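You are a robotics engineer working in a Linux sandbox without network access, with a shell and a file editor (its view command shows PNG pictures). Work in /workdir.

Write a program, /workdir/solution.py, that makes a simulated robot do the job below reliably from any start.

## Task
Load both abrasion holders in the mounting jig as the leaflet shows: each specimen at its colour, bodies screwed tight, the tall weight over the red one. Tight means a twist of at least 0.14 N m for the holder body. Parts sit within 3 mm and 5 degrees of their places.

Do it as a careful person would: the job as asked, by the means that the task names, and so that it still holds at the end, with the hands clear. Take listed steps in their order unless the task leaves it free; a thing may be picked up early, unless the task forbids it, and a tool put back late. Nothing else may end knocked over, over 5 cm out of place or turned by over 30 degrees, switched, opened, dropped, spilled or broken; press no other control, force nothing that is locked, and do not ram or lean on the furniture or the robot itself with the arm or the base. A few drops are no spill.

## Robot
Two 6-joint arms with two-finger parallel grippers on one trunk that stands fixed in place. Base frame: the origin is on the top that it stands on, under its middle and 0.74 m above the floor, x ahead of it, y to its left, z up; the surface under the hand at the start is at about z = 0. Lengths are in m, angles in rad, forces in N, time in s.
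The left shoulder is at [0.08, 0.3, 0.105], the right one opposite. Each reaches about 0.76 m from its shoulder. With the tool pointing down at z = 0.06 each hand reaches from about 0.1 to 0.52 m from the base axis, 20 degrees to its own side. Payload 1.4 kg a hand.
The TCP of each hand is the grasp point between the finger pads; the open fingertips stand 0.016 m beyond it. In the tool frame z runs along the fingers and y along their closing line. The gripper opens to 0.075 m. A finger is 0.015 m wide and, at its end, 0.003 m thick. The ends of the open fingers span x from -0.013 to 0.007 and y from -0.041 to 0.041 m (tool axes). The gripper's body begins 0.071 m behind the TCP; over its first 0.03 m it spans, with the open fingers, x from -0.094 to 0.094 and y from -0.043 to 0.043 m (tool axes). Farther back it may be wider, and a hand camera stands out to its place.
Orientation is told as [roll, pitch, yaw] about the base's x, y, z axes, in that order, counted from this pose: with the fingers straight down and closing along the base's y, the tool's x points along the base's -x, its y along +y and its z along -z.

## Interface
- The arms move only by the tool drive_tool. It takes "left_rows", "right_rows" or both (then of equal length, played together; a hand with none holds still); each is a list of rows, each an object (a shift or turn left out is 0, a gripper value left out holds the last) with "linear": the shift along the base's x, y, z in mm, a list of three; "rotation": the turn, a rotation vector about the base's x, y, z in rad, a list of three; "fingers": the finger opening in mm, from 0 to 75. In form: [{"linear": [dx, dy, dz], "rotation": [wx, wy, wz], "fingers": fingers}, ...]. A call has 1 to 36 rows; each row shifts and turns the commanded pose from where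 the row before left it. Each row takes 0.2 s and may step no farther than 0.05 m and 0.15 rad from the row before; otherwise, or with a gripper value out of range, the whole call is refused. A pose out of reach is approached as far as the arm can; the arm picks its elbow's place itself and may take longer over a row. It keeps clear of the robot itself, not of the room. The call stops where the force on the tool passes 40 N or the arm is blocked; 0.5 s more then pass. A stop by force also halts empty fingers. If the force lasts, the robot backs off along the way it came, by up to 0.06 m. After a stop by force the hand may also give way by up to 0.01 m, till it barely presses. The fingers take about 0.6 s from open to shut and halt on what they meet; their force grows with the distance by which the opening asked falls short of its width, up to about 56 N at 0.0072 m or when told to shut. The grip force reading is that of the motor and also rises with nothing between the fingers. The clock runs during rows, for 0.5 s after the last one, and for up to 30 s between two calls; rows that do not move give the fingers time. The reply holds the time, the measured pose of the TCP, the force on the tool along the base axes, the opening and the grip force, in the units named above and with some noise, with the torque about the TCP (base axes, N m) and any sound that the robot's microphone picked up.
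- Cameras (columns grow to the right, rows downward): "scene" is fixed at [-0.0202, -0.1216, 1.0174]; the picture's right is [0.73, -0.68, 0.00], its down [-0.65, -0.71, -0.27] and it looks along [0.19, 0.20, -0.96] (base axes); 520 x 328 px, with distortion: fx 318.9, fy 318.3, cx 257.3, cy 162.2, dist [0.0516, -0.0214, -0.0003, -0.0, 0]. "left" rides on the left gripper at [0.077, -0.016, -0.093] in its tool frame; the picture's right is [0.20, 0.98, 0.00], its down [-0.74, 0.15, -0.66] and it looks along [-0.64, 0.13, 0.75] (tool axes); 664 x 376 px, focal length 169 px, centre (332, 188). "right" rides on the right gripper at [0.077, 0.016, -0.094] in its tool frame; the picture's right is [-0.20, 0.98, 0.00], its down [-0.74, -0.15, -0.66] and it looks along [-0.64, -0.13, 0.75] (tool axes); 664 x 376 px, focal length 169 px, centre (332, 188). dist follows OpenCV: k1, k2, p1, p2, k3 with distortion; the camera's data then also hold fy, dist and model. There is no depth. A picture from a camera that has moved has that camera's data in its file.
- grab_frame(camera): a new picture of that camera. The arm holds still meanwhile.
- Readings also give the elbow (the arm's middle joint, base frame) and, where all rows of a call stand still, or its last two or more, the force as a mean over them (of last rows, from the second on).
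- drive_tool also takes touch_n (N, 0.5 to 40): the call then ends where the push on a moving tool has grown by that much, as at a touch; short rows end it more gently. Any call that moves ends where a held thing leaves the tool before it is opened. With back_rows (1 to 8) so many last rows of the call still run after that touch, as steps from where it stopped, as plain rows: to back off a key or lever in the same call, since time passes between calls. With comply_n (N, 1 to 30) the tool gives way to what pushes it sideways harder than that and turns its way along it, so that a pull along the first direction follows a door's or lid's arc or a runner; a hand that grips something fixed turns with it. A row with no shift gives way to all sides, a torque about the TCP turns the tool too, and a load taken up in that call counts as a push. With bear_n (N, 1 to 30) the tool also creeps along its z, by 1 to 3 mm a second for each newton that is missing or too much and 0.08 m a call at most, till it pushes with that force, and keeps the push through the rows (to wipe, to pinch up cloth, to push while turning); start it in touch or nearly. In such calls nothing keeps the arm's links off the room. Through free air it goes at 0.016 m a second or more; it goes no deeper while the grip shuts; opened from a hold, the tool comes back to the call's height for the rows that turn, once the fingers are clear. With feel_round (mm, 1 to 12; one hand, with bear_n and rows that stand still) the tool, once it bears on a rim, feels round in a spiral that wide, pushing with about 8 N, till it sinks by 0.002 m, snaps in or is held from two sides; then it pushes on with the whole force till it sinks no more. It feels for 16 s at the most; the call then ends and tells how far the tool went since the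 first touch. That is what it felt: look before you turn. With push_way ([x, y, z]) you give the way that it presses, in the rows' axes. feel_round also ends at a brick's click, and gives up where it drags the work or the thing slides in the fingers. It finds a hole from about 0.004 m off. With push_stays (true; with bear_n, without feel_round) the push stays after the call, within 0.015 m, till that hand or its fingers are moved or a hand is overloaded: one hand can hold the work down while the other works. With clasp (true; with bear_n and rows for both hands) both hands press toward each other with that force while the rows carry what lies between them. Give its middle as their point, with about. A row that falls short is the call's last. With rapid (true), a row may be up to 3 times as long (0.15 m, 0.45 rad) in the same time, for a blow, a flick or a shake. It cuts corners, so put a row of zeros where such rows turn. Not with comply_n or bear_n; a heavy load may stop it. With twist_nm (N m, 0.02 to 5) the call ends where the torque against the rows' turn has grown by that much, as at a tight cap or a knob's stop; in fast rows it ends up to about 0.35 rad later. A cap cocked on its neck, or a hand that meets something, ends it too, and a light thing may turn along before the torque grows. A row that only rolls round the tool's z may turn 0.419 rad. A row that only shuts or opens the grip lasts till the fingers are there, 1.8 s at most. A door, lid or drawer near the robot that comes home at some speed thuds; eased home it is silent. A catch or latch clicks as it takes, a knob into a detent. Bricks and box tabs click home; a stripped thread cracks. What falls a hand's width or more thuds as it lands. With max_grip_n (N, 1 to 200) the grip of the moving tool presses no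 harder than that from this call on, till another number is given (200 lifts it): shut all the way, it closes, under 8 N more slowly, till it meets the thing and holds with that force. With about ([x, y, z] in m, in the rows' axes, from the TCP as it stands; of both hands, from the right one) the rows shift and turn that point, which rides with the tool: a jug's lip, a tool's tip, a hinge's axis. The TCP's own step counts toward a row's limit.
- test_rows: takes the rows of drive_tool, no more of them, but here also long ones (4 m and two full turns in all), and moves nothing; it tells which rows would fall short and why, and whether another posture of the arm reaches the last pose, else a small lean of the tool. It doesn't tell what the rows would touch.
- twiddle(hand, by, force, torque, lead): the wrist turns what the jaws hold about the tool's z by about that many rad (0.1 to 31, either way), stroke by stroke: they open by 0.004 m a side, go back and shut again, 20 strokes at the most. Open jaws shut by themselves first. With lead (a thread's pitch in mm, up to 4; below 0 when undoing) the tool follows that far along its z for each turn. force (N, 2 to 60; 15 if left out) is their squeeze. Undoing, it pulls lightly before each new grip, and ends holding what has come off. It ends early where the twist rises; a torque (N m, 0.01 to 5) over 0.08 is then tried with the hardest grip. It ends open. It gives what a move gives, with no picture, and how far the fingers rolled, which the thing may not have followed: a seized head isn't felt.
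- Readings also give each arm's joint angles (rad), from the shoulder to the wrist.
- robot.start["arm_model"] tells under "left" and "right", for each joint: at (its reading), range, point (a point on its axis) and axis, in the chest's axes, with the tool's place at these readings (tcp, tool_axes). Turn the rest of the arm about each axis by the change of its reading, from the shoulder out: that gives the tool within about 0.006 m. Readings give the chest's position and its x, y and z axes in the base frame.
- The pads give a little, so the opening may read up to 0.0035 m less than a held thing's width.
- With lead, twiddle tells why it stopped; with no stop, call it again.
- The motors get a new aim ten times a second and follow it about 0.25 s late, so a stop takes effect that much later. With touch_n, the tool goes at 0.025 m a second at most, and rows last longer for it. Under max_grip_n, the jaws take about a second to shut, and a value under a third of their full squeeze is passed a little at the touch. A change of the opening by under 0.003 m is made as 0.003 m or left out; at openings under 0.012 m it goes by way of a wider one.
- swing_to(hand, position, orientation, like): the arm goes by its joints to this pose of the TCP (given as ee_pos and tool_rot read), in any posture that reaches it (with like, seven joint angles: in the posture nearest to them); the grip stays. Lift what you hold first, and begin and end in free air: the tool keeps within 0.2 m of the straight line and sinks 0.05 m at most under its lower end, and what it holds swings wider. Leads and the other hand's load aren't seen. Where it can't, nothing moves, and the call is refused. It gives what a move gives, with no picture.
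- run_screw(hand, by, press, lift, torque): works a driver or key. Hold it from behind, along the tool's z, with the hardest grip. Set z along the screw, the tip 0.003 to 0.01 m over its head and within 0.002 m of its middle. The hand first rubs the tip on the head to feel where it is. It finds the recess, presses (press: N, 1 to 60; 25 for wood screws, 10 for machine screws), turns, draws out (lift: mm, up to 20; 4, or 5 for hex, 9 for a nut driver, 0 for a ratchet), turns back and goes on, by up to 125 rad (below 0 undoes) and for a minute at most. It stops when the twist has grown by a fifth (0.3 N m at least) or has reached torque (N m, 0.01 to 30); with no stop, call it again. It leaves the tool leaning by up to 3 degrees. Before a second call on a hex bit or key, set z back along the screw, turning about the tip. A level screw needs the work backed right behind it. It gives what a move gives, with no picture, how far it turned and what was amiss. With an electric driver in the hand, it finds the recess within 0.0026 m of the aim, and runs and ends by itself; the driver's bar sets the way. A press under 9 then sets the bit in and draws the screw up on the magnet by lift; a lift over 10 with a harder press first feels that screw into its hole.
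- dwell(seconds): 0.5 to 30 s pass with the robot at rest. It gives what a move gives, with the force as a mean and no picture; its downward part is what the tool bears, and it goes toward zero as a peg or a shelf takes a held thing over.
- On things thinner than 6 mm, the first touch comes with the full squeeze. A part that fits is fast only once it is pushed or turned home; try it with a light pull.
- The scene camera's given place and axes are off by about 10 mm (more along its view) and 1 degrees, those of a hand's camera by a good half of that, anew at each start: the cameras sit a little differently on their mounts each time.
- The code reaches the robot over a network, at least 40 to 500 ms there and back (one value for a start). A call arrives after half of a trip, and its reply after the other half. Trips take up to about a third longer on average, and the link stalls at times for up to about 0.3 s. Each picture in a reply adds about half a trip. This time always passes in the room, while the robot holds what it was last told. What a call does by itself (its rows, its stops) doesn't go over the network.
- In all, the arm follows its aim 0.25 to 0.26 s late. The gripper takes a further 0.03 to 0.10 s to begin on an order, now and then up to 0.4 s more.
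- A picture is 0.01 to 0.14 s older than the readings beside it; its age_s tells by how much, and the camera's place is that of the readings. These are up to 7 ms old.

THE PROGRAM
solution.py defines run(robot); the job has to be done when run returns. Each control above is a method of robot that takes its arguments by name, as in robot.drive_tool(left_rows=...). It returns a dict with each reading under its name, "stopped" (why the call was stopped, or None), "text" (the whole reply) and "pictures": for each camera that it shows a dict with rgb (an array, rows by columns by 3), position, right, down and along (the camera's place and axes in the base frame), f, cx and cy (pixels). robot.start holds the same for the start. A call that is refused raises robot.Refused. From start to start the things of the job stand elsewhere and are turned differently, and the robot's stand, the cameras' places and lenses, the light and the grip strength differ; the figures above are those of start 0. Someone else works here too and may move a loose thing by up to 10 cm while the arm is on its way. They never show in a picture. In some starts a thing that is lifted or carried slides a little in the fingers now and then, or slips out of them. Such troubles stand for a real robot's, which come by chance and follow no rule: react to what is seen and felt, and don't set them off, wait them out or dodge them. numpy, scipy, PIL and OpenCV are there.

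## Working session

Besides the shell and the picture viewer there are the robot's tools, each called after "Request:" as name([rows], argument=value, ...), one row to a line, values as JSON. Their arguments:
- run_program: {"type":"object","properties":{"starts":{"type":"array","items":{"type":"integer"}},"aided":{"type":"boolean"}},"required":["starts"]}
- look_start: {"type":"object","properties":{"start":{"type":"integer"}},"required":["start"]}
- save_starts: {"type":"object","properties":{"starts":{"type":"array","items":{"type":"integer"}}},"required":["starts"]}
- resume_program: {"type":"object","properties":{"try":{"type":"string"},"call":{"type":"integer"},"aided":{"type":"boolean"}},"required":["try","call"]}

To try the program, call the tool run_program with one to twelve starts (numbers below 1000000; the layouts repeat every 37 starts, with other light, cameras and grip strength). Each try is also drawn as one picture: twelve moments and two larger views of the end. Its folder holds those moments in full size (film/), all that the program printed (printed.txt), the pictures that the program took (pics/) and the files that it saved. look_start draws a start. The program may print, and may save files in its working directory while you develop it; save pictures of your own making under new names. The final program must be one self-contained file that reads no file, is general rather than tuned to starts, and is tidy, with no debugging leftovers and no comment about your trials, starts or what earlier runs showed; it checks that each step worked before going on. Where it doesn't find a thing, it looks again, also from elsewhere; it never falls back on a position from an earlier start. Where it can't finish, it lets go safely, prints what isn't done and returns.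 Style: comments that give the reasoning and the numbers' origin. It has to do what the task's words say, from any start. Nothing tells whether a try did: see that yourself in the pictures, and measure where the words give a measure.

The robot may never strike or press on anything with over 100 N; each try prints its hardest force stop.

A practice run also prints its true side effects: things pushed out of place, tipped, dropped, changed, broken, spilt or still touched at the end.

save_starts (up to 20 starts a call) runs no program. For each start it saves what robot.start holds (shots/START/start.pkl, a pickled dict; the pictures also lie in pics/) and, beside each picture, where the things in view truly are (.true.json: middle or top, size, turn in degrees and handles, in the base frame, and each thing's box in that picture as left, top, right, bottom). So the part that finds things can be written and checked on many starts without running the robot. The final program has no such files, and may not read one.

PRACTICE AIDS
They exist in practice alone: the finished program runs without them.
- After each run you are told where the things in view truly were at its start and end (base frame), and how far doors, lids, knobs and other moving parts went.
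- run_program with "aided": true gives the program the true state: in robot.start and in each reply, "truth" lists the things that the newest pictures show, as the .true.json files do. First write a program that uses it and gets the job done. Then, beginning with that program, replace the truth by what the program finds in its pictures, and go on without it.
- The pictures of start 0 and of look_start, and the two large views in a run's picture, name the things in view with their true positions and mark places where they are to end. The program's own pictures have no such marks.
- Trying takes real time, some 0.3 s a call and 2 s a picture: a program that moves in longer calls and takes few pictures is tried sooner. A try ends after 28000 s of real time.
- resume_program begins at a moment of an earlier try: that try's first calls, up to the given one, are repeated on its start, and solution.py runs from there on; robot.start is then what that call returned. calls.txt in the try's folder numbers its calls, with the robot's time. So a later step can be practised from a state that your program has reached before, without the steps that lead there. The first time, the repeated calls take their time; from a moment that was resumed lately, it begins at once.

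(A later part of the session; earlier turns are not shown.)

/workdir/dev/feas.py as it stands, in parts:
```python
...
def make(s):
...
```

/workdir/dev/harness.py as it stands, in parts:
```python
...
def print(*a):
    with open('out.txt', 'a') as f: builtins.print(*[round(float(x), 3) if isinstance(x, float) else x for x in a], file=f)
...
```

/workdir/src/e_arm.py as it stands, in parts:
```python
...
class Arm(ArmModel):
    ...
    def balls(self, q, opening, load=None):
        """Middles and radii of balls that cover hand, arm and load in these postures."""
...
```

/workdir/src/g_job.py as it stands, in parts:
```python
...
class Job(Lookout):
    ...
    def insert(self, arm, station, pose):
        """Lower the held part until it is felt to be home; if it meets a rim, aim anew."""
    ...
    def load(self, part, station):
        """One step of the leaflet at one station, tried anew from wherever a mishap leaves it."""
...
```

```bash
cd /workdir; cat dev/harness.py; cat dev/replay.py; cat dev/brief.sh; cat dev/see.py; ls runs; ls dev; df -h /workdir | tail -1
```

```text
_run = run
LOG, OFFSET, LIVE = [], 0, None
import builtins
np.set_printoptions(precision=3, suppress=True, linewidth=200)
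def print(*a):
    with open('out.txt', 'a') as f: builtins.print(*[round(float(x), 3) if isinstance(x, float) else x for x in a], file=f)
def _pk():
    import pickle, sys, types
    m = types.ModuleType(__name__); m.__dict__.update(globals()); sys.modules.setdefault(__name__, m)
    for k, v in globals().items():
        if isinstance(v, type): setattr(sys.modules[__name__], k, v)
    return pickle
def checkpoint(job, label=''):
    pickle = _pk()
    class P(pickle.Pickler):
        def persistent_id(self, o):
            if o is LIVE: return 'robot'
            if isinstance(o, Shape): return ('shape', [k for k, v in SHAPES.items() if v is o][0])
            if isinstance(o, dict) and ('pictures' in o or 'stopped' in o): return ('reply', {k: v for k, v in o.items() if k not in ('pictures', 'truth')}.items().__iter__().__reduce__()[1][0])
            if isinstance(o, View): return 'none'
    n = len(LOG) + OFFSET
    P(open('ck_%d.pkl' % n, 'wb')).dump(job); print('== ck', n, label)
def restore(run, n):
    global OFFSET
    pickle = _pk(); OFFSET = n
    class U(pickle.Unpickler):
        def find_class(self, m, k): return globals()[k] if k in globals() and not m.startswith(('numpy', 'scipy', 'builtins')) else super().find_class(m, k)
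        def persistent_load(self, p): return LIVE if p == 'robot' else None if p == 'none' else SHAPES[p[1]] if p[0] == 'shape' else dict(p[1])
    job = U(open('/workdir/runs/%s/ck_%d.pkl' % (run, n), 'rb')).load()
    for t in job.scene.things() + [job.scene.probe]:
        if not hasattr(t, 'swell'): t.swell = job.belief.add([0.0008 / np.ptp(t.shape.corners[:, 0])])
    return job
def truth(*names):
    for n, k, r in LOG[::-1]:
        if n == 'grab_frame':
            for t in r.get('truth') or []:
                if any(a in t['name'] for a in names): print('      TRUE', t['name'], {k: v for k, v in t.items() if k not in ('name', 'box', 'size', 'handles', 'boxes')})
            return
def run(robot):
    import pickle, time, traceback
    global LIVE
    log = LOG
    def slim(r):
        r = dict(r)
        if r.get('pictures'):
            r['pictures'] = {c: {**P, 'rgb': cv2.imencode('.png', P['rgb'])[1]} for c, P in r['pictures'].items()}
        return r
    class Logged:
        start, Refused = robot.start, robot.Refused
        def __getattr__(self, name):
            def call(**k):
                try:
                    r = getattr(robot, name)(**k)
                except robot.Refused as e:
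                    log.append((name, k, str(e))); raise
                log.append((name, k, slim(r))); return r
            return call
    t0 = time.time(); LIVE = Logged()
    try:
        _run(LIVE)
    except BaseException:
        print(traceback.format_exc()); builtins.print(traceback.format_exc()[-200:])
    pickle.dump((slim(robot.start), log), open('log.pkl', 'wb'))
    builtins.print('calls', len(log), 'pictures', sum(n == 'grab_frame' for n, _, _ in log), 'real %.0fs cpu %.0fs' % (time.time() - t0, time.process_time()))
"""replay(run, hook, source): run a logged try offline. hook(G, view, thing, good, n) is called after each locate."""
import sys,os,pickle,types,numpy as np,cv2
sys.path[:0]=['/workdir/tmp']; from mont import mont
np.set_printoptions(precision=3,suppress=True,linewidth=200)
class End(BaseException): pass
def load(run):
    st,log=pickle.load(open('/workdir/runs/%s/log.pkl'%run,'rb')); return fat(st),log
def fat(r):
    r=dict(r)
    if r.get('pictures'): r['pictures']={c:{**P,'rgb':cv2.imdecode(P['rgb'],1)} for c,P in r['pictures'].items()}
    return r
def module(source):
    m=types.ModuleType('sol'); sys.modules['sol']=m; exec(compile(open(source).read(),source,'exec'),m.__dict__); return m
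def replay(run,hook=None,source=None,prep=None,quiet=True):
    st,log=load(run); G=module(source or '/workdir/runs/%s/solution.py'%run); G.N=0
    class R:
        start=st
        class Refused(Exception): pass
        def __getattr__(s,name):
            def call(**k):
                if G.N>=len(log) or log[G.N][0]!=name: raise End('log ends at %d'%G.N)
                r=log[G.N][2]; G.N+=1
                if isinstance(r,str): raise R.Refused(r)
                G.LAST=r=fat(r); G.LOG.append((name,k,r)); return r
            return call
    if hook:
        old=G.Scene.locate
        def locate(s,view,thing,*a,**k):
            good=old(s,view,thing,*a,**k); G.SCENE=s; hook(G,view,thing,good,G.N); return good
        G.Scene.locate=locate
    G.checkpoint=lambda job,*a: setattr(G,'JOB',job); G.print=(lambda *a:None) if quiet else print
    if prep: prep(G)
    G.LIVE=R()
    try: G._run(G.LIVE)
    except End as e: print(e)
    except Exception as e: print('ended with',repr(e))
    return G
def crop(v,things,others=(),half=40,k=5,gam=0.7,label='',draw=True):
    t=things[0]; c=v.camera(); f=t.frame(v.posture); mid=f.p+f.R@(t.shape.corners.max(0)+t.shape.corners.min(0))/2
    u=v.project((mid-c.p)@c.R).clip(0,v.size-1).astype(int)
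    im=np.pad((255*(v.image.clip(0,255)/255)**gam).astype('u1'),((half,half),(half,half),(0,0)))[u[1]:u[1]+2*half,u[0]:u[0]+2*half]
    im=cv2.resize(im,None,fx=k,fy=k,interpolation=cv2.INTER_CUBIC)
    for t,col in zip(things if draw else [],[(255,0,255),(0,255,255),(255,255,0),(0,255,0)]*4):
        P,_=v.edges(t,t.frame(v.posture),c,others)
        for p in v.project(P)-u+half: cv2.circle(im,tuple(np.round(((p+.5)*k-.5)*16).astype(int)),20,col,-1,cv2.LINE_AA,4)
    im=np.ascontiguousarray(im[::-1,::-1]); cv2.putText(im,label,(3,14),0,0.45,(255,0,0),1,cv2.LINE_AA); return im
for r in "$@"; do echo "=== $r"; grep -e WIDE -e '^[a-z]' -e blocked -e 'placed.*False' -e 'placed.*None' -e '== ck' -e Traceback -e Error runs/$r/out.txt | cut -c1-130 | awk '/^== ck/{h=$0;next}{if(h){print h;h=""};print}' | uniq -c | sed 's/^ *1 //' | head -${N:-40}; done
"""see.py run kind first last [half scale cols]: replay; print believed vs true and crop each fit of that kind within calls first..last -> tmp/a.png"""
import sys; sys.path.insert(0,'/workdir/dev'); from replay import *
run,kind,first,last=sys.argv[1],sys.argv[2],int(sys.argv[3]),int(sys.argv[4])
half,k,cols=[int(a) for a in sys.argv[5:8]] or (45,4,4)
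ims=[]
def hook(G,v,t,good,n):
    if n>last: raise End()
    if kind in t.kind and n>=first:
        f=t.frame(v.posture); c=f.p+f.R[:,2]*t.shape.corners[:,2].max()/2
        tr=sorted([(np.linalg.norm(np.subtract(x['centre'],c)),x['centre'],x['yaw'],x['tilt']) for x in G.LAST.get('truth') or [] if kind in x['name']])[:1]
        print(n,good,(c*1000).round(1),'yaw %.1f tilt %.1f'%(np.degrees(G.yaw_of(f.R))%60,np.degrees(np.arccos(f.R[2,2]))),'sw %.3f'%G.JOB.belief.x[t.swell][0],[(x[1],x[2]%60,x[3]) for x in tr])
        ims.append(crop(v,[t],G.SCENE.things(),half,k,label=str(n),draw=not os.environ.get('RAW')))
replay(run,hook); mont(ims,cols,'tmp/a.png',1.0)
002_start1
004_start0
005_start0
006_start0
007_start0
008_start0
008_start1
008_start11
008_start15
008_start16
008_start21
008_start23
008_start24
008_start25
008_start29
008_start35
008_start9
009_start4
009_start7
010_start0
011_start0
012_start0
013_start0
014_start0
015_start0
016_start0
017_start0
018_start0
019_start0
020_start0
021_start0
022_start1
022_start10
022_start11
022_start3
022_start4
022_start5
022_start6
022_start7
022_start8
022_start9
023_start0
023_start1
023_start4
023_start7
024_start11
024_start12
024_start13
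024_start14
024_start15
024_start16
024_start17
024_start18
024_start3
024_start5
024_start6
024_start9
025_start9
arm0.py
ba.py
base.py
brief.sh
build.py
edge0.py
feas.py
harness.py
inhand.py
jigfit.py
kin.py
layouts.py
moves.py
replay.py
see.py
tools.py
util.py
zm.py
zoom.py
/dev/vda        252G  4.6G   77G   6% /
```

```bash
cd /workdir; cat dev/inhand.py; cat tmp/m2.py; cat dev/feas.py; cat dev/moves.py; N=25 sh dev/brief.sh 024_start3 024_start17 024_start6
```

```text
"""inhand.py run...: believed minus true place (mm; along the camera's bearing, across, up) of held parts, relative to the last placed ring or the board"""
import sys; sys.path.insert(0,'/workdir/dev'); from replay import *
NAMES={'ring':'ring','specimen':'specimen disc','foam':'foam','insert':'insert','body':'body','spindle':'spindle','low weight':'low','tall weight':'tall'}
def go(run):
    known={}; rows=[]
    def hook(G,v,t,good,n):
        if t.parent not in getattr(G,'JOB',G.SCENE).arms: return
        tr=G.LAST.get('truth') or []
        f=t.frame(v.posture); c=f.p+f.R[:,2]*t.shape.corners[:,2].max()/2
        near=lambda name,c:min([x for x in tr if name in x['name']],key=lambda x:np.linalg.norm(np.subtract(x['centre'],c)),default=None)
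        x=near(NAMES[t.kind],c)
        rings=[s[0] for s in G.JOB.stacks if s]
        if not x or not rings: return
        ring=min(rings,key=lambda r:np.linalg.norm(r.frame().p-c)); rp=ring.frame().p+[0,0,.008]
        if np.linalg.norm((rp-c)[:2])>0.03: return
        y=near('ring',rp)
        if y and np.linalg.norm(np.subtract(y['centre'],rp))<0.02: known[ring]=np.array(y['centre'])
        if ring not in known: return
        e=((c-rp)-(np.array(x['centre'])-known[ring]))*1000
        w=G.unit((c-v.camera().p)*[1,1,0]); tool=t.parent.frame(v.posture)
        rows.append((t,n,np.arccos(-tool.R[2,2]),e@w,np.cross(w,e)[2],e[2],np.degrees(np.arccos(min(1,f.R[2,2])))-x['tilt']))
    replay(run,hook)
    last=None
    for r in rows:
        if r[0] is not last: print('\n%s %-11s %d tilt %.2f:'%(run[-6:],r[0].kind,r[1],r[2]),end=''); k=0
        k+=1; last=r[0]
        if k<5: print('  [%4.1f %4.1f %4.1f|%2.0f]'%r[3:],end='')
    print()
for run in sys.argv[1:]: go(run)
def run(robot):
    import pickle
    job=Job(robot); arm=job.arms[0]; job.wake(arm); job.wake(job.arms[1])
    arm.move([job.planner.hub(arm,-0.8,0.25,0.15,0.1)]); arm.synchronise()
    rng=np.random.default_rng(0); out=[]
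    p0,R0,_,_=arm.chain.forward(arm.aim)
    while len(out)<900:
        p=np.array([rng.uniform(-0.03,0.22),rng.uniform(0.0,0.22),rng.uniform(0.02,0.12)])
        R=about_z(rng.uniform(-np.pi,np.pi))@turn([0,-rng.choice([0,0,0.24,0.48,0.72]),0])@FINGERS_DOWN
        q,ok=arm.chain.inverse(p,R)
        if not ok or arm.chain.room(q)<0.03: continue
        path=np.linspace(arm.aim,q,7)
        P,RR,_,_=arm.chain.forward(path)
        rows=[{'linear':(s/MM).tolist(),'rotation':w.tolist()} for s,w in zip(np.diff(P,axis=0),turn_of(RR[1:]@np.swapaxes(RR[:-1],1,2)))]
        try: r=robot.test_rows(left_rows=rows)
        except robot.Refused as e: r={'text':'REF '+str(e)}
        if len(out)<3: print(r)
        out.append((q,r['text']))
    pickle.dump(out,open('map.pkl','wb'))
"""Offline: planning costs over all layouts from the truth."""
import sys,pickle,types,time; sys.path.insert(0,'/workdir/src')
import g_job; from g_job import *
L=pickle.load(open('/workdir/tmp/layouts.pkl','rb'))
FIX={3:(.332,.11,-90),5:(.332,.01,-90),11:(.365,-.105,-45),19:(.332,-.05,-90),21:(.25,.2,-90),23:(.39,.125,-135),28:(.332,-.19,-90)}
out=[]; g_job.print=lambda *a: out.append(a)
def make(s):
    st=pickle.load(open('/workdir/shots/%d/start.pkl'%s,'rb')); job=Job(types.SimpleNamespace(start=st)); S=job.scene; B=job.belief
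    j=FIX.get(s) or (*L[s]['jig'][0],L[s]['jig'][1]); S.jig.put(B,[j[0],j[1],0],about_z(np.radians(j[2])),[0]*6)
    S.colours={S.jig:('blue','red'),S.board:('blue','red')}
    for t in L[s]['things']:
        kind=t['name'].replace('holder ','').replace('loading ','').replace('specimen board','board')
        c=[x for x in (S.board,S.leaflet,*S.loose) if x.kind==kind and not x.parent]
        if c: c[0].put(B,[*t['centre'][:2],0],about_z(np.radians(t['yaw'])),[0]*6)
    S.stock_board(); S.bare=np.array([(x,y,0) for x in np.arange(.16,.6,.04) for y in np.arange(-.4,.41,.04)])
    for a in job.arms: a.posture=a.posture._replace(q=job.planner.hub(a,PARKED)); a.parked=True
    return job
if __name__=='__main__':
  for s in map(int,sys.argv[1:]):
    job=make(s); line=''
    for part,stn in job.steps():
        if not part.parent: line+=' ??'; job.assume_seated(part,stn); continue
        try:
            arm,g,y,spot=job.choose(part,stn); o=out[-1]; line+=' %s%s%.1f/%.0f%s'%(part.kind[:2],o[3][0].upper(),o[4],o[8]/.12,'' if spot is None else '*')
        except Trouble as e: line+=' %sXXX'%part.kind[:2]
        job.assume_seated(part,stn)
        if part.kind=='body':
            try: job.stroke(stn); line+='(%.1f)'%out[-1][3]
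            except Trouble: line+='(XXX)'
    print(s,line,flush=True)
"""moves.py run name...: print when the truth of those things changes between pictures"""
import sys,pickle,numpy as np
st,log=pickle.load(open('/workdir/runs/%s/log.pkl'%sys.argv[1],'rb'))
known=[]
for i,(n,k,r) in enumerate(log):
    if isinstance(r,dict):
        if r.get('stopped'): print(i+1,'STOP',r['stopped'])
        for a,b in r.items():
            if 'sound' in a or 'heard' in a or 'micro' in a: print(i+1,a,b)
        for t in r.get('truth') or []:
            if any(a in t['name'] for a in sys.argv[2:]):
                key=(t['name'],tuple(t['centre']),t['yaw'],t.get('tilt'))
                if key not in known: known.append(key); print(i+1,*key)
=== 024_start3
== ck 573 ('spindle', 1)
      WIDE 0 spindle 1.33 104 5.1
    blocked spindle 56.217 [-1.732 -1.316] [-0.003  0.023] [0.2, -1.0, 3.2]
    blocked spindle 56.487 [-0.4   -1.226] [-0.007  0.021] [4.9, -4.7, 6.6]
    blocked spindle 56.423 [-0.136 -2.452] [-0.008  0.024] [4.2, -3.8, 5.5]
    blocked spindle 56.359 [-1.36  -0.362] [-0.01   0.022] [3.2, -3.6, 4.9]
    blocked spindle 56.48 [ 0.14 -0.86] [-0.01  0.03] [4.2, -4.9, 5.6]
    blocked spindle 56.459 [-1.603 -1.664] [-0.012  0.02 ] [4.0, -3.4, 7.3]
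spindle: the spindle doesn't go into its place
    blocked spindle 56.292 [-1.877 -1.7  ] [-0.011  0.028] [3.2, -2.8, 6.2]
    blocked spindle 56.339 [-1.224 -0.222] [-0.008  0.022] [2.8, -4.4, 5.9]
    blocked spindle 56.352 [-0.203 -1.035] [-0.01   0.024] [5.0, -4.6, 7.1]
    blocked spindle 56.385 [-2.679  0.35 ] [-0.004  0.028] [3.6, -2.9, 6.1]
    blocked spindle 56.322 [-0.55  -1.028] [-0.007  0.027] [4.4, -4.9, 5.8]
    blocked spindle 56.444 [-1.43  -2.357] [-0.008  0.021] [3.7, -3.4, 5.2]
spindle: the spindle doesn't go into its place
    blocked spindle 56.08 [-0.658 -1.471] [-0.004  0.024] [3.2, -1.3, 10.5]
    blocked spindle 56.329 [-0.629 -0.872] [-0.003  0.019] [-3.4, 2.5, 4.1]
    blocked spindle 56.653 [-0.377 -1.304] [-0.01   0.019] [5.4, -5.7, 6.4]
    blocked spindle 56.211 [-2.97  -0.125] [-0.001  0.018] [1.4, -2.8, 11.2]
    blocked spindle 56.014 [-1.456  0.572] [0.   0.02] [-1.8, 2.6, 5.9]
    blocked spindle 56.189 [-2.549 -2.592] [-0.005  0.019] [-1.3, 1.0, 9.1]
spindle: the spindle doesn't go into its place
    blocked spindle 56.447 [-2.782 -0.896] [-0.006  0.017] [3.0, -3.4, 6.0]
    blocked spindle 56.633 [-3.572 -1.454] [-0.007  0.019] [4.7, -3.4, 5.4]
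=== 024_start17
== ck 249 ('insert', 0)
      WIDE 0 ring 1.13 81 1.5
    blocked insert 15.65 [-1.243 -6.334] [-0.009  0.011] [4.1, 1.0, 7.3]
    placed insert False 6.5 0.0
== ck 289 ('insert', 1)
insert: the right arm was stopped: stopped in row 7 (right hand): the held thing left the tool; the commanded pose is now the meas
== ck 338 ('body', 0)
    blocked body 15.841 [-0.254  2.536] [-0.012 -0.013] [4.8, 2.0, 4.8]
== ck 597 ('spindle', 1)
      WIDE 0 spindle 1.18 101 5.0
    blocked spindle 56.489 [ 0.38  -1.397] [-0.019  0.009] [-4.2, -0.4, 6.2]
    blocked spindle 56.301 [ 0.571 -0.237] [-0.018  0.005] [-3.6, -0.4, 6.0]
    blocked spindle 56.421 [-0.193 -2.039] [-0.009  0.011] [-4.0, -0.8, 4.7]
    blocked spindle 56.648 [-1.183  0.326] [-0.015  0.001] [3.3, 1.1, 8.0]
    blocked spindle 56.646 [-0.099  0.133] [-0.012  0.004] [3.6, 1.4, 6.9]
    blocked spindle 56.573 [-0.873 -2.928] [-0.019  0.007] [1.0, 0.2, 6.4]
spindle: the spindle doesn't go into its place
    blocked spindle 56.252 [ 0.964 -2.027] [-0.018 -0.001] [-3.1, -0.3, 7.5]
    blocked spindle 56.412 [ 0.231 -1.673] [-0.019  0.004] [-5.4, -0.9, 6.0]
    blocked spindle 56.436 [ 1.77  -0.662] [-0.016  0.001] [-4.5, -0.6, 4.9]
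    blocked spindle 56.293 [-1.411 -1.655] [-0.014  0.002] [-5.0, -1.2, 6.7]
    blocked spindle 56.527 [ 0.603 -0.245] [-0.02   0.005] [-4.8, 0.0, 5.3]
    blocked spindle 56.366 [ 1.925 -2.768] [-0.019  0.009] [-4.6, -0.6, 5.5]
spindle: the spindle doesn't go into its place
    blocked spindle 56.405 [ 1.206 -1.706] [-0.024  0.004] [-6.3, -0.8, 4.2]
=== 024_start6
== ck 80 ('ring', 1)
ring: the left arm was stopped: row 1 (row 1: the arm would meet the robot's body; short by 0.004 m and 0.017 rad)
ring: the left arm was stopped: row 1 (row 1: the arm would meet the robot's body; short by 0.005 m and 0.017 rad)
      4 ring: the left arm was stopped: row 1 (row 1: the arm would meet the robot's body; short by 0.006 m and 0.017 rad)
      2 ring: the left arm was stopped: row 1 (row 1: the arm would meet the robot's body; short by 0.005 m and 0.017 rad)
```

```bash
cd /workdir; (timeout 560 python dev/inhand.py 024_start5 024_start3 | grep -v '^$' > tmp/ih1.txt &) ; timeout 560 python dev/inhand.py 024_start18 024_start17 | grep -v '^$' > tmp/ih2.txt; sleep 20; grep -h -e spindle -e weight -e insert -e body tmp/ih1.txt tmp/ih2.txt
```

```text
start5 insert      257 tilt 0.12:  [ 1.6 -0.5 -0.6| 1]  [ 1.1 -0.1 -0.0| 1]  [ 1.1 -0.4 -0.6| 0]
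start5 insert      288 tilt 0.01:  [ 0.5  0.2  0.0|-1]  [ 0.5  0.2 -0.2|-1]  [ 0.1 -0.2 -0.3|-1]
start5 body        320 tilt 0.24:  [-0.1 -0.7 -0.2| 0]  [ 0.5 -0.3 -0.3|-1]  [ 0.6 -0.3  0.1|-1]  [ 0.4 -0.0 -0.2|-0]
start5 body        452 tilt 0.13:  [ 1.2  0.1 -0.9|-0]  [ 0.9  0.2 -0.4|-1]  [ 0.7  0.2 -0.6|-1]
start5 spindle     561 tilt 0.26:  [-0.0 -0.2 -0.5|-1]  [ 1.1 -0.0 -0.1|-1]  [-0.0 -0.2 -0.6|-1]
start5 spindle     584 tilt 0.39:  [ 1.3 -0.1 -0.6|-0]  [ 1.4 -0.2 -0.6|-3]  [ 1.3 -0.1 -0.2|-3]  [ 1.4 -0.3 -0.6|-2]
start5 low weight  615 tilt 0.49:  [ 0.2  0.6  0.4| 0]  [-0.1 -0.2  0.4|-0]  [-0.1 -1.0  0.4|-0]  [ 0.1 -0.4  0.0| 0]
start5 tall weight 648 tilt 0.35:  [ 0.7 -0.2  0.5|-0]  [ 0.1 -0.7 -0.3| 0]  [ 0.4 -0.2  0.4|-0]
GAVE UP spindle 1 the spindle doesn't go into its place
start3 insert      247 tilt 0.01:  [ 1.5  0.2 -0.6| 0]  [ 1.4 -0.2 -0.3|-1]  [ 0.8  0.0 -0.5|-1]  [ 1.1 -0.4 -0.5|-1]
start3 insert      281 tilt 0.14:  [ 0.9 -0.9 -0.4|-0]  [ 0.7 -1.0 -0.1| 0]  [ 0.3 -0.4 -0.3| 0]  [ 0.9 -0.8 -0.4|-1]
start3 body        334 tilt 0.00:  [ 0.3 -0.1 -0.6| 0]  [ 1.1 -0.2 -0.2|-1]  [ 0.9  0.4  0.2|-0]
start3 body        444 tilt 0.35:  [ 0.3 -0.1  0.3| 0]  [-0.1  0.2  0.2| 0]  [ 0.4 -0.3  0.3|-0]  [-0.2  0.2  0.4|-0]
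start3 spindle     563 tilt 0.14:  [ 0.1 -0.0 -0.5|-1]  [ 1.0 -0.1 -0.4|-1]  [ 0.6 -0.3 -0.7|-1]
start3 spindle     588 tilt 0.11:  [11.3 -1.1 -0.3| 0]  [10.8 -1.0  0.0| 1]  [10.9 -1.3 -0.0|-0]  [11.0 -0.6  0.5| 1]
tart18 insert      245 tilt 0.12:  [ 0.1 -0.1 -0.5|-1]  [ 1.0 -0.2 -0.1|-0]  [ 1.2  0.3 -0.4|-1]  [ 1.2 -0.2 -0.3|-1]
tart18 insert      292 tilt 0.01:  [ 1.0 -0.6 -0.3|-0]  [ 0.5 -0.2 -0.6|-2]  [ 0.6  0.4 -0.6|-2]  [ 0.5 -0.1 -0.8|-3]
tart18 body        328 tilt 0.23:  [ 1.1  0.3  0.2| 0]  [ 0.4 -0.1  0.6|-1]  [ 0.5  0.6 -0.0|-1]
tart18 body        441 tilt 0.03:  [ 0.7  0.0 -0.5|-1]  [ 3.0  0.4  0.3|-0]  [ 2.8  0.8  0.1| 0]  [ 2.4  1.4  0.3|-0]
tart18 spindle     552 tilt 0.11:  [ 0.3 -0.5  0.3|-0]  [ 0.2 -1.1  1.3| 0]  [-0.6 -1.1  1.4|-0]
tart18 spindle     581 tilt 0.25:  [-0.3 -0.4  1.0|-2]  [-0.3 -0.4  1.4|-1]  [-0.6 -0.3  0.7|-1]  [-0.2 -0.9  1.3|-1]
tart18 low weight  612 tilt 0.38:  [ 1.4 -0.5  0.9|-0]  [ 0.3 -0.5  0.2|-0]  [ 0.4 -0.1  0.9|-1]  [ 0.7 -0.5  0.0|-1]
tart18 tall weight 652 tilt 0.24:  [ 1.5  0.0 -0.5| 1]  [ 2.1  0.4 -0.4| 1]  [ 2.0  0.7 -0.3| 0]
tart17 insert      266 tilt 0.00:  [ 0.2 -1.2 -0.5| 0]  [ 2.0  1.4 -0.4|-0]  [ 1.8  1.2 -0.4|-0]  [ 1.6  1.3  0.1|-0]
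tart17 insert      326 tilt 0.01:  [ 0.9 -0.3 -1.2| 1]  [ 1.3  0.2 -0.5|-1]  [ 0.7 -0.4 -1.0|-1]
tart17 body        355 tilt 0.01:  [ 1.8  1.4  0.2|-1]  [ 1.5  1.3  0.6| 1]  [ 1.8  1.7  0.1| 1]  [ 1.9  1.7  0.1| 1]
tart17 body        484 tilt 0.01:  [-0.0 -0.4 -0.1|-1]  [-0.2  0.2  0.0| 0]  [-0.5  0.3  0.5| 0]
tart17 spindle     587 tilt 0.25:  [ 1.1  1.1 -0.3|-1]  [ 0.9  0.9 -0.1| 0]  [ 0.8  1.2 -0.3|-0]
tart17 spindle     613 tilt 0.11:  [ 9.1  1.3  0.1|-0]  [ 9.7  0.9  0.6| 2]  [ 9.4  1.2  1.3| 2]  [ 9.1  1.9  1.5| 0]
tart17 low weight  808 tilt 0.19:  [ 1.5  0.5 -0.7|-0]  [ 1.1  0.6 -0.4| 1]  [ 1.9  1.1 -0.5| 1]  [ 1.0  0.8 -0.7| 1]
tart17 tall weight 835 tilt 0.23:  [ 0.3 -0.4 -0.8|-1]  [ 0.2  0.0 -0.2| 0]  [ 0.5  0.5 -0.1| 1]
```

```bash
cd /workdir
python - <<'E'
import pickle
st,log=pickle.load(open('runs/024_start18/log.pkl','rb'))
for n,k,r in log[440:446]:
    print(n, r.keys() if isinstance(r,dict) else r)
r=[r for n,k,r in log[440:] if n=='grab_frame'][0]
for t in r['truth']: print(t)
print(r['text'][:1500])
m=pickle.load(open('runs/025_start9/map.pkl','rb'))
import collections,re
print(collections.Counter(re.sub(r'[\d.-]+','#',t)[:300] for q,t in m).most_common(8))
E
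head -c 1500 runs/025_start9/out.txt
```

```text
grab_frame dict_keys(['stopped', 'text', 'taken', 'truth', 'pictures'])
drive_tool dict_keys(['stopped', 'text', 'clock', 'left_ee_pos', 'left_tool_rot', 'left_wrist_force', 'left_mean force', 'left_ft_torque', 'left_gripper_width', 'left_finger_force', 'left_joint angles', 'left_elbow', 'right_ee_pos', 'right_tool_rot', 'right_wrist_force', 'right_mean force', 'right_ft_torque', 'right_gripper_width', 'right_finger_force', 'right_joint angles', 'right_elbow', "right joints allow a turn about the tool's z of", 'chest position', 'chest axes', 'truth', 'pictures'])
grab_frame dict_keys(['stopped', 'text', 'taken', 'truth', 'pictures'])
drive_tool dict_keys(['stopped', 'text', 'clock', 'left_ee_pos', 'left_tool_rot', 'left_wrist_force', 'left_mean force', 'left_ft_torque', 'left_gripper_width', 'left_finger_force', 'left_joint angles', 'left_elbow', 'right_ee_pos', 'right_tool_rot', 'right_wrist_force', 'right_mean force', 'right_ft_torque', 'right_gripper_width', 'right_finger_force', 'right_joint angles', 'right_elbow', "right joints allow a turn about the tool's z of", 'chest position', 'chest axes', 'truth', 'pictures'])
drive_tool dict_keys(['stopped', 'text', 'clock', 'left_ee_pos', 'left_tool_rot', 'left_wrist_force', 'left_mean force', 'left_ft_torque', 'left_gripper_width', 'left_finger_force', 'left_joint angles', 'left_elbow', 'right_ee_pos', 'right_tool_rot', 'right_wrist_force', 'right_mean force', 'right_ft_torque', 'right_gripper_width', 'right_finger_force', 'right_joint angles', 'right_elbow', "right joints allow a turn about the tool's z of", 'chest position', 'chest axes', 'truth', 'pictures'])
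grab_frame dict_keys(['stopped', 'text', 'taken', 'truth', 'pictures'])
{'name': 'holder ring', 'centre': [0.34, 0.065, 0.02], 'size': [0.05, 0.058, 0.016], 'yaw': 148.0, 'tilt': 0, 'foot_top_z': [0.012, 0.028]}
{'name': 'blue specimen disc', 'centre': [0.34, 0.066, 0.015], 'size': [0.038, 0.038, 0.002], 'yaw': -123.0, 'tilt': 0, 'foot_top_z': [0.014, 0.016]}
{'name': 'foam disc', 'centre': [0.339, 0.065, 0.017], 'size': [0.038, 0.038, 0.003], 'yaw': -121.0, 'tilt': 0, 'foot_top_z': [0.016, 0.019]}
{'name': 'holder spindle', 'centre': [0.378, 0.159, 0.058], 'size': [0.018, 0.018, 0.095], 'yaw': -80.0, 'tilt': 0, 'foot_top_z': [0.01, 0.105]}
{'name': 'low loading weight', 'centre': [0.468, -0.236, 0.01], 'size': [0.054, 0.051, 0.02], 'yaw': 73.0, 'tilt': 0, 'foot_top_z': [0.0, 0.02]}
{'name': 'holder ring', 'centre': [0.34, -0.045, 0.02], 'size': [0.05, 0.058, 0.016], 'yaw': 88.0, 'tilt': 0, 'foot_top_z': [0.012, 0.028]}
{'name': 'red specimen disc', 'centre': [0.339, -0.045, 0.015], 'size': [0.038, 0.038, 0.002], 'yaw': 135.0, 'tilt': 0, 'foot_top_z': [0.014, 0.016]}
{'name': 'foam disc', 'centre': [0.341, -0.045, 0.017], 'size': [0.038, 0.038, 0.003], 'yaw': 152.0, 'tilt': 1, 'foot_top_z': [0.015, 0.019]}
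{'name': 'holder insert', 'centre': [0.34, -0.046, 0.029], 'size': [0.038, 0.038, 0.02], 'yaw': 74.0, 'tilt': 1, 'foot_top_z': [0.018, 0.039]}
{'name': 'holder spindle', 'centre': [0.437, 0.169, 0.058], 'size': [0.018, 0.018, 0.095], 'yaw': -80.0, 'tilt': 0, 'foot_top_z': [0.01, 0.105]}
{'name': 'tall loading weight', 'centre': [0.345, -0.264, 0.016], 'size': [0.054, 0.051, 0.031], 'yaw': 81.0, 'tilt': 0, 'foot_top_z': [0.0, 0.031]}
{'name': 'holder body', 'centre': [0.34, 0.065, 0.045], 'size': [0.055, 0.055, 0.048], 'yaw': -100.0, 'tilt': 0, 'foot_top_z': [0.021, 0.069]}
{'name': 'holder body', 'centre': [0.343, -0.047, 0.075], 'size': [0.055, 0.055, 0.048], 'yaw': 17.0, 'tilt': 1, 'foot_top_z': [0.05, 0.099]}
{'name': 'leaflet', 'centre': [0.622, 0.018, 0.133], 'size': [0.42, 0.193, 0.265], 'yaw': -91.0, 'tilt': 0, 'foot_top_z': [0.0, 0.265]}
{'name': 'specimen board', 'centre': [0.397, 0.225, 0.017], 'size': [0.18, 0.12, 0.034], 'yaw': -80.0, 'tilt': 0, 'foot_top_z': [0.0, 0.034]}
taken
[('every row is in reach', 550), ("left hand would fall short: row # (row #: the arm would meet the robot's body; short by # m and # rad; no clear posture reaches the last pose from here; it does with the tool turned by [#, #, #] rad about the base axes)", 115), ("left hand would fall short: row #, # (row #: the arm would meet the robot's body; short by # m and # rad; no clear posture reaches the last pose from here)", 86), ("left hand would fall short: row #, # (row #: the arm would meet the robot's body; short by # m and # rad; no clear posture reaches the last pose from here; it does with the tool turned by [#, #, #] rad about the base axes)", 53), ("left hand would fall short: row # (row #: the arm would meet the robot's body; short by # m and # rad; no clear posture reaches the last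 pose from here)", 44), ("left hand would fall short: row #, #, # (row #: the arm would meet the robot's body; short by # m and # rad; no clear posture reaches the last pose from here)", 16), ("left hand would fall short: row #, # (row #: the arm would meet the robot's body; short by # m and # rad; another posture of the arm reaches the last pose)", 15), ("left hand would fall short: row #, #, # (row #: the arm would meet the robot's body; short by # m and # rad; no clear posture reaches the last pose from here; it does with the tool turned by [#, #, #] rad about the base axes)", 12)]
{'stopped': None, 'text': 'every row is in reach', 'every row is in reach': '', 'truth': [{'name': 'holder ring', 'centre': [0.418, 0.109, 0.008], 'size': [0.05, 0.058, 0.016], 'yaw': -167.0, 'tilt': 0, 'foot_top_z': [0.0, 0.016]}, {'name': 'blue specimen disc', 'centre': [0.3, 0.353, 0.021], 'size': [0.038, 0.038, 0.002], 'yaw': -85.0, 'tilt': 0, 'foot_top_z': [0.02, 0.022]}, {'name': 'foam disc', 'centre': [0.36, 0.358, 0.022], 'size': [0.038, 0.038, 0.003], 'yaw': -85.0, 'tilt': 0, 'foot_top_z': [0.02, 0.023]}, {'name': 'holder insert', 'centre': [0.357, -0.187, 0.01], 'size': [0.038, 0.038, 0.02], 'yaw': -145.0, 'tilt': 0, 'foot_top_z': [0.0, 0.02]}, {'name': 'holder spindle', 'centre': [0.311, 0.232, 0.058], 'size': [0.018, 0.018, 0.095], 'yaw': -85.0, 'tilt': 0, 'foot_top_z': [0.01, 0.105]}, {'name': 'low loading weight', 'centre': [0.471, -0.007, 0.01], 'size': [0.054, 0.051, 0.02], 'yaw': -22.0, 'tilt': 0, 'foot_top_z': [0.0, 0.02]}, {'name': 'holder ring', 'centre': [0.029, 0.165, 0.008], 'size': [0.05, 0.058, 0.016], 'yaw': 37.0, 'tilt': 0, 'foot_top_z': [0.0, 0.016]}, {'name': 'red specimen disc', 'centre': [0.305, 0.293, 0.021], 'size': [0.038, 0.038, 0.002], 'yaw': -85.0, 'tilt':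 0, 'foot_top_z': [0.02, 0.022]}, {'name': 'foam disc', 'centre': [0.365, 0.299, 0.022], 'size': [0.038, 0.038, 0.003], 'yaw': -85.0, 'tilt': 0, 'foot_top_z': [0.02, 0.023]}, {'name': 'holder insert', 'centre': [0.268, -0.144, 0.01], 'size': [0.038, 0.038, 0.02], 'yaw': 23.0, 'tilt': 0, '
```

```bash
cd /workdir; python - <<'E'
import pickle,re
m=pickle.load(open('runs/025_start9/map.pkl','rb'))
ts=sorted({t for q,t in m},key=lambda t:-len(t.split('(')[0]))
for t in ts[:4]: print(t)
E
grep -n -e '== ck' -e choose runs/024_start6/out.txt runs/024_start9/out.txt | head -20; N=12 sh dev/brief.sh 024_start9
```

```text
left hand would fall short: row 4, 5, 6 (row 4: the arm would meet the robot's body; short by 0.013 m and 0.052 rad; no clear posture reaches the last pose from here)
left hand would fall short: row 4, 5, 6 (row 4: the arm would meet the robot's body; short by 0.007 m and 0.052 rad; no clear posture reaches the last pose from here; it does with the tool turned by [-0.506, 0.105, 0.0] rad about the base axes)
left hand would fall short: row 4, 5, 6 (row 4: the arm would meet the robot's body; short by 0.003 m and 0.017 rad; no clear posture reaches the last pose from here)
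left hand would fall short: row 4, 5, 6 (row 4: the arm would meet the robot's body; short by 0.005 m and 0.035 rad; no clear posture reaches the last pose from here; it does with the tool turned by [-0.314, -0.419, 0.0] rad about the base axes)
runs/024_start6/out.txt:58:== ck 49 ('ring', 0)
runs/024_start6/out.txt:59:  choose ring 0 left 0.353 take 0.334 tilt 0.0 None
runs/024_start6/out.txt:101:== ck 80 ('ring', 1)
runs/024_start6/out.txt:102:  choose ring 1 left 0.627 take 0.563 tilt 0.0 None
runs/024_start6/out.txt:117:== ck 96 end
runs/024_start9/out.txt:59:== ck 49 ('ring', 0)
runs/024_start9/out.txt:60:  choose ring 0 left 0.435 take 0.41 tilt 0.0 None
runs/024_start9/out.txt:64:  choose ring 0 left 1.025 take 0.999 tilt 0.0 None
runs/024_start9/out.txt:67:  choose ring 0 left 2.434 take 2.408 tilt 0.0 None
runs/024_start9/out.txt:71:  choose ring 0 left 3.122 take 3.096 tilt 0.0 None
runs/024_start9/out.txt:74:  choose ring 0 left 4.433 take 4.408 tilt 0.0 None
runs/024_start9/out.txt:80:  choose ring 0 left 5.122 take 5.096 tilt 0.0 None
runs/024_start9/out.txt:83:  choose ring 0 left 6.434 take 6.408 tilt 0.0 None
runs/024_start9/out.txt:87:  choose ring 0 left 7.116 take 7.09 tilt 0.0 None
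runs/024_start9/out.txt:91:== ck 106 end
=== 024_start9
== ck 49 ('ring', 0)
ring: the left arm was stopped: row 2 (row 2: the arm would meet the robot's body; short by 0.006 m and 0.052 rad)
      3 ring: the left arm was stopped: row 3 (row 3: the arm would meet the robot's body; short by 0.006 m and 0.052 rad)
ring: the left arm was stopped: row 1 (row 1: the arm would meet the robot's body; short by 0.019 m and 0.035 rad)
ring: the left arm was stopped: row 5 (row 5: the arm would meet the robot's body; short by 0.003 m and 0.035 rad)
ring: the left arm was stopped: row 2 (row 2: the arm would meet the robot's body; short by 0.005 m and 0.035 rad)
ring: the left arm was stopped: row 1 (row 1: the arm would meet the robot's body; short by 0.016 m and 0.035 rad)
```

```bash
cd /workdir; python - <<'E'
import sys; sys.path.insert(0,'dev'); from feas import *
job=make(9); arm=job.arms[0]
st,log=pickle.load(open('runs/025_start9/log.pkl','rb'))
m=pickle.load(open('runs/025_start9/map.pkl','rb'))
q=np.array([a for a,t in m]); bad=np.array(['short' in t for a,t in m])
mid,r=arm.balls(q,0.064)
mast=(np.hypot(mid[...,0],mid[...,1])-r).min(1)
foot=np.where(r>0.045,1,np.maximum(np.linalg.norm(mid[...,:2]-arm.chain.foot[:2],axis=-1)-0.075,mid[...,2]-0.17)-r).min(1)
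np.set_printoptions(precision=2,suppress=True,linewidth=200)
me=[-1,0.04,0.06,0.08,0.1,0.12,0.14,1]; fe=[-1,0,0.02,0.04,0.06,0.08,0.1,1]
for a,b in zip(me,me[1:]):
    print('mast %5.2f'%a,' '.join('%3d/%3d'%(bad[s].sum(),s.sum()) for c,d in zip(fe,fe[1:]) for s in [(mast>=a)&(mast<b)&(foot>=c)&(foot<d)]))
E
```

```text
mast -1.00   1/  1   3/  4  11/ 13  20/ 23  26/ 35  40/ 51  90/124
mast  0.04   4/  7   1/  3   3/ 10   5/ 18   2/ 11   1/  4   1/ 18
mast  0.06   5/  8   1/ 15   0/ 16   3/ 11   1/  9   0/  4   0/ 25
mast  0.08  16/ 28   8/ 24   2/ 19   1/  7   0/ 10   0/  7   0/ 27
mast  0.10  24/ 32   1/ 11   0/ 12   0/  8   0/ 10   0/  2   0/ 20
mast  0.12  27/ 41   2/  5   0/ 10   0/ 10   0/  7   0/  3   0/  8
mast  0.14  51/ 81   0/ 30   0/ 23   0/ 20   0/ 10   0/ 11   0/ 14
```

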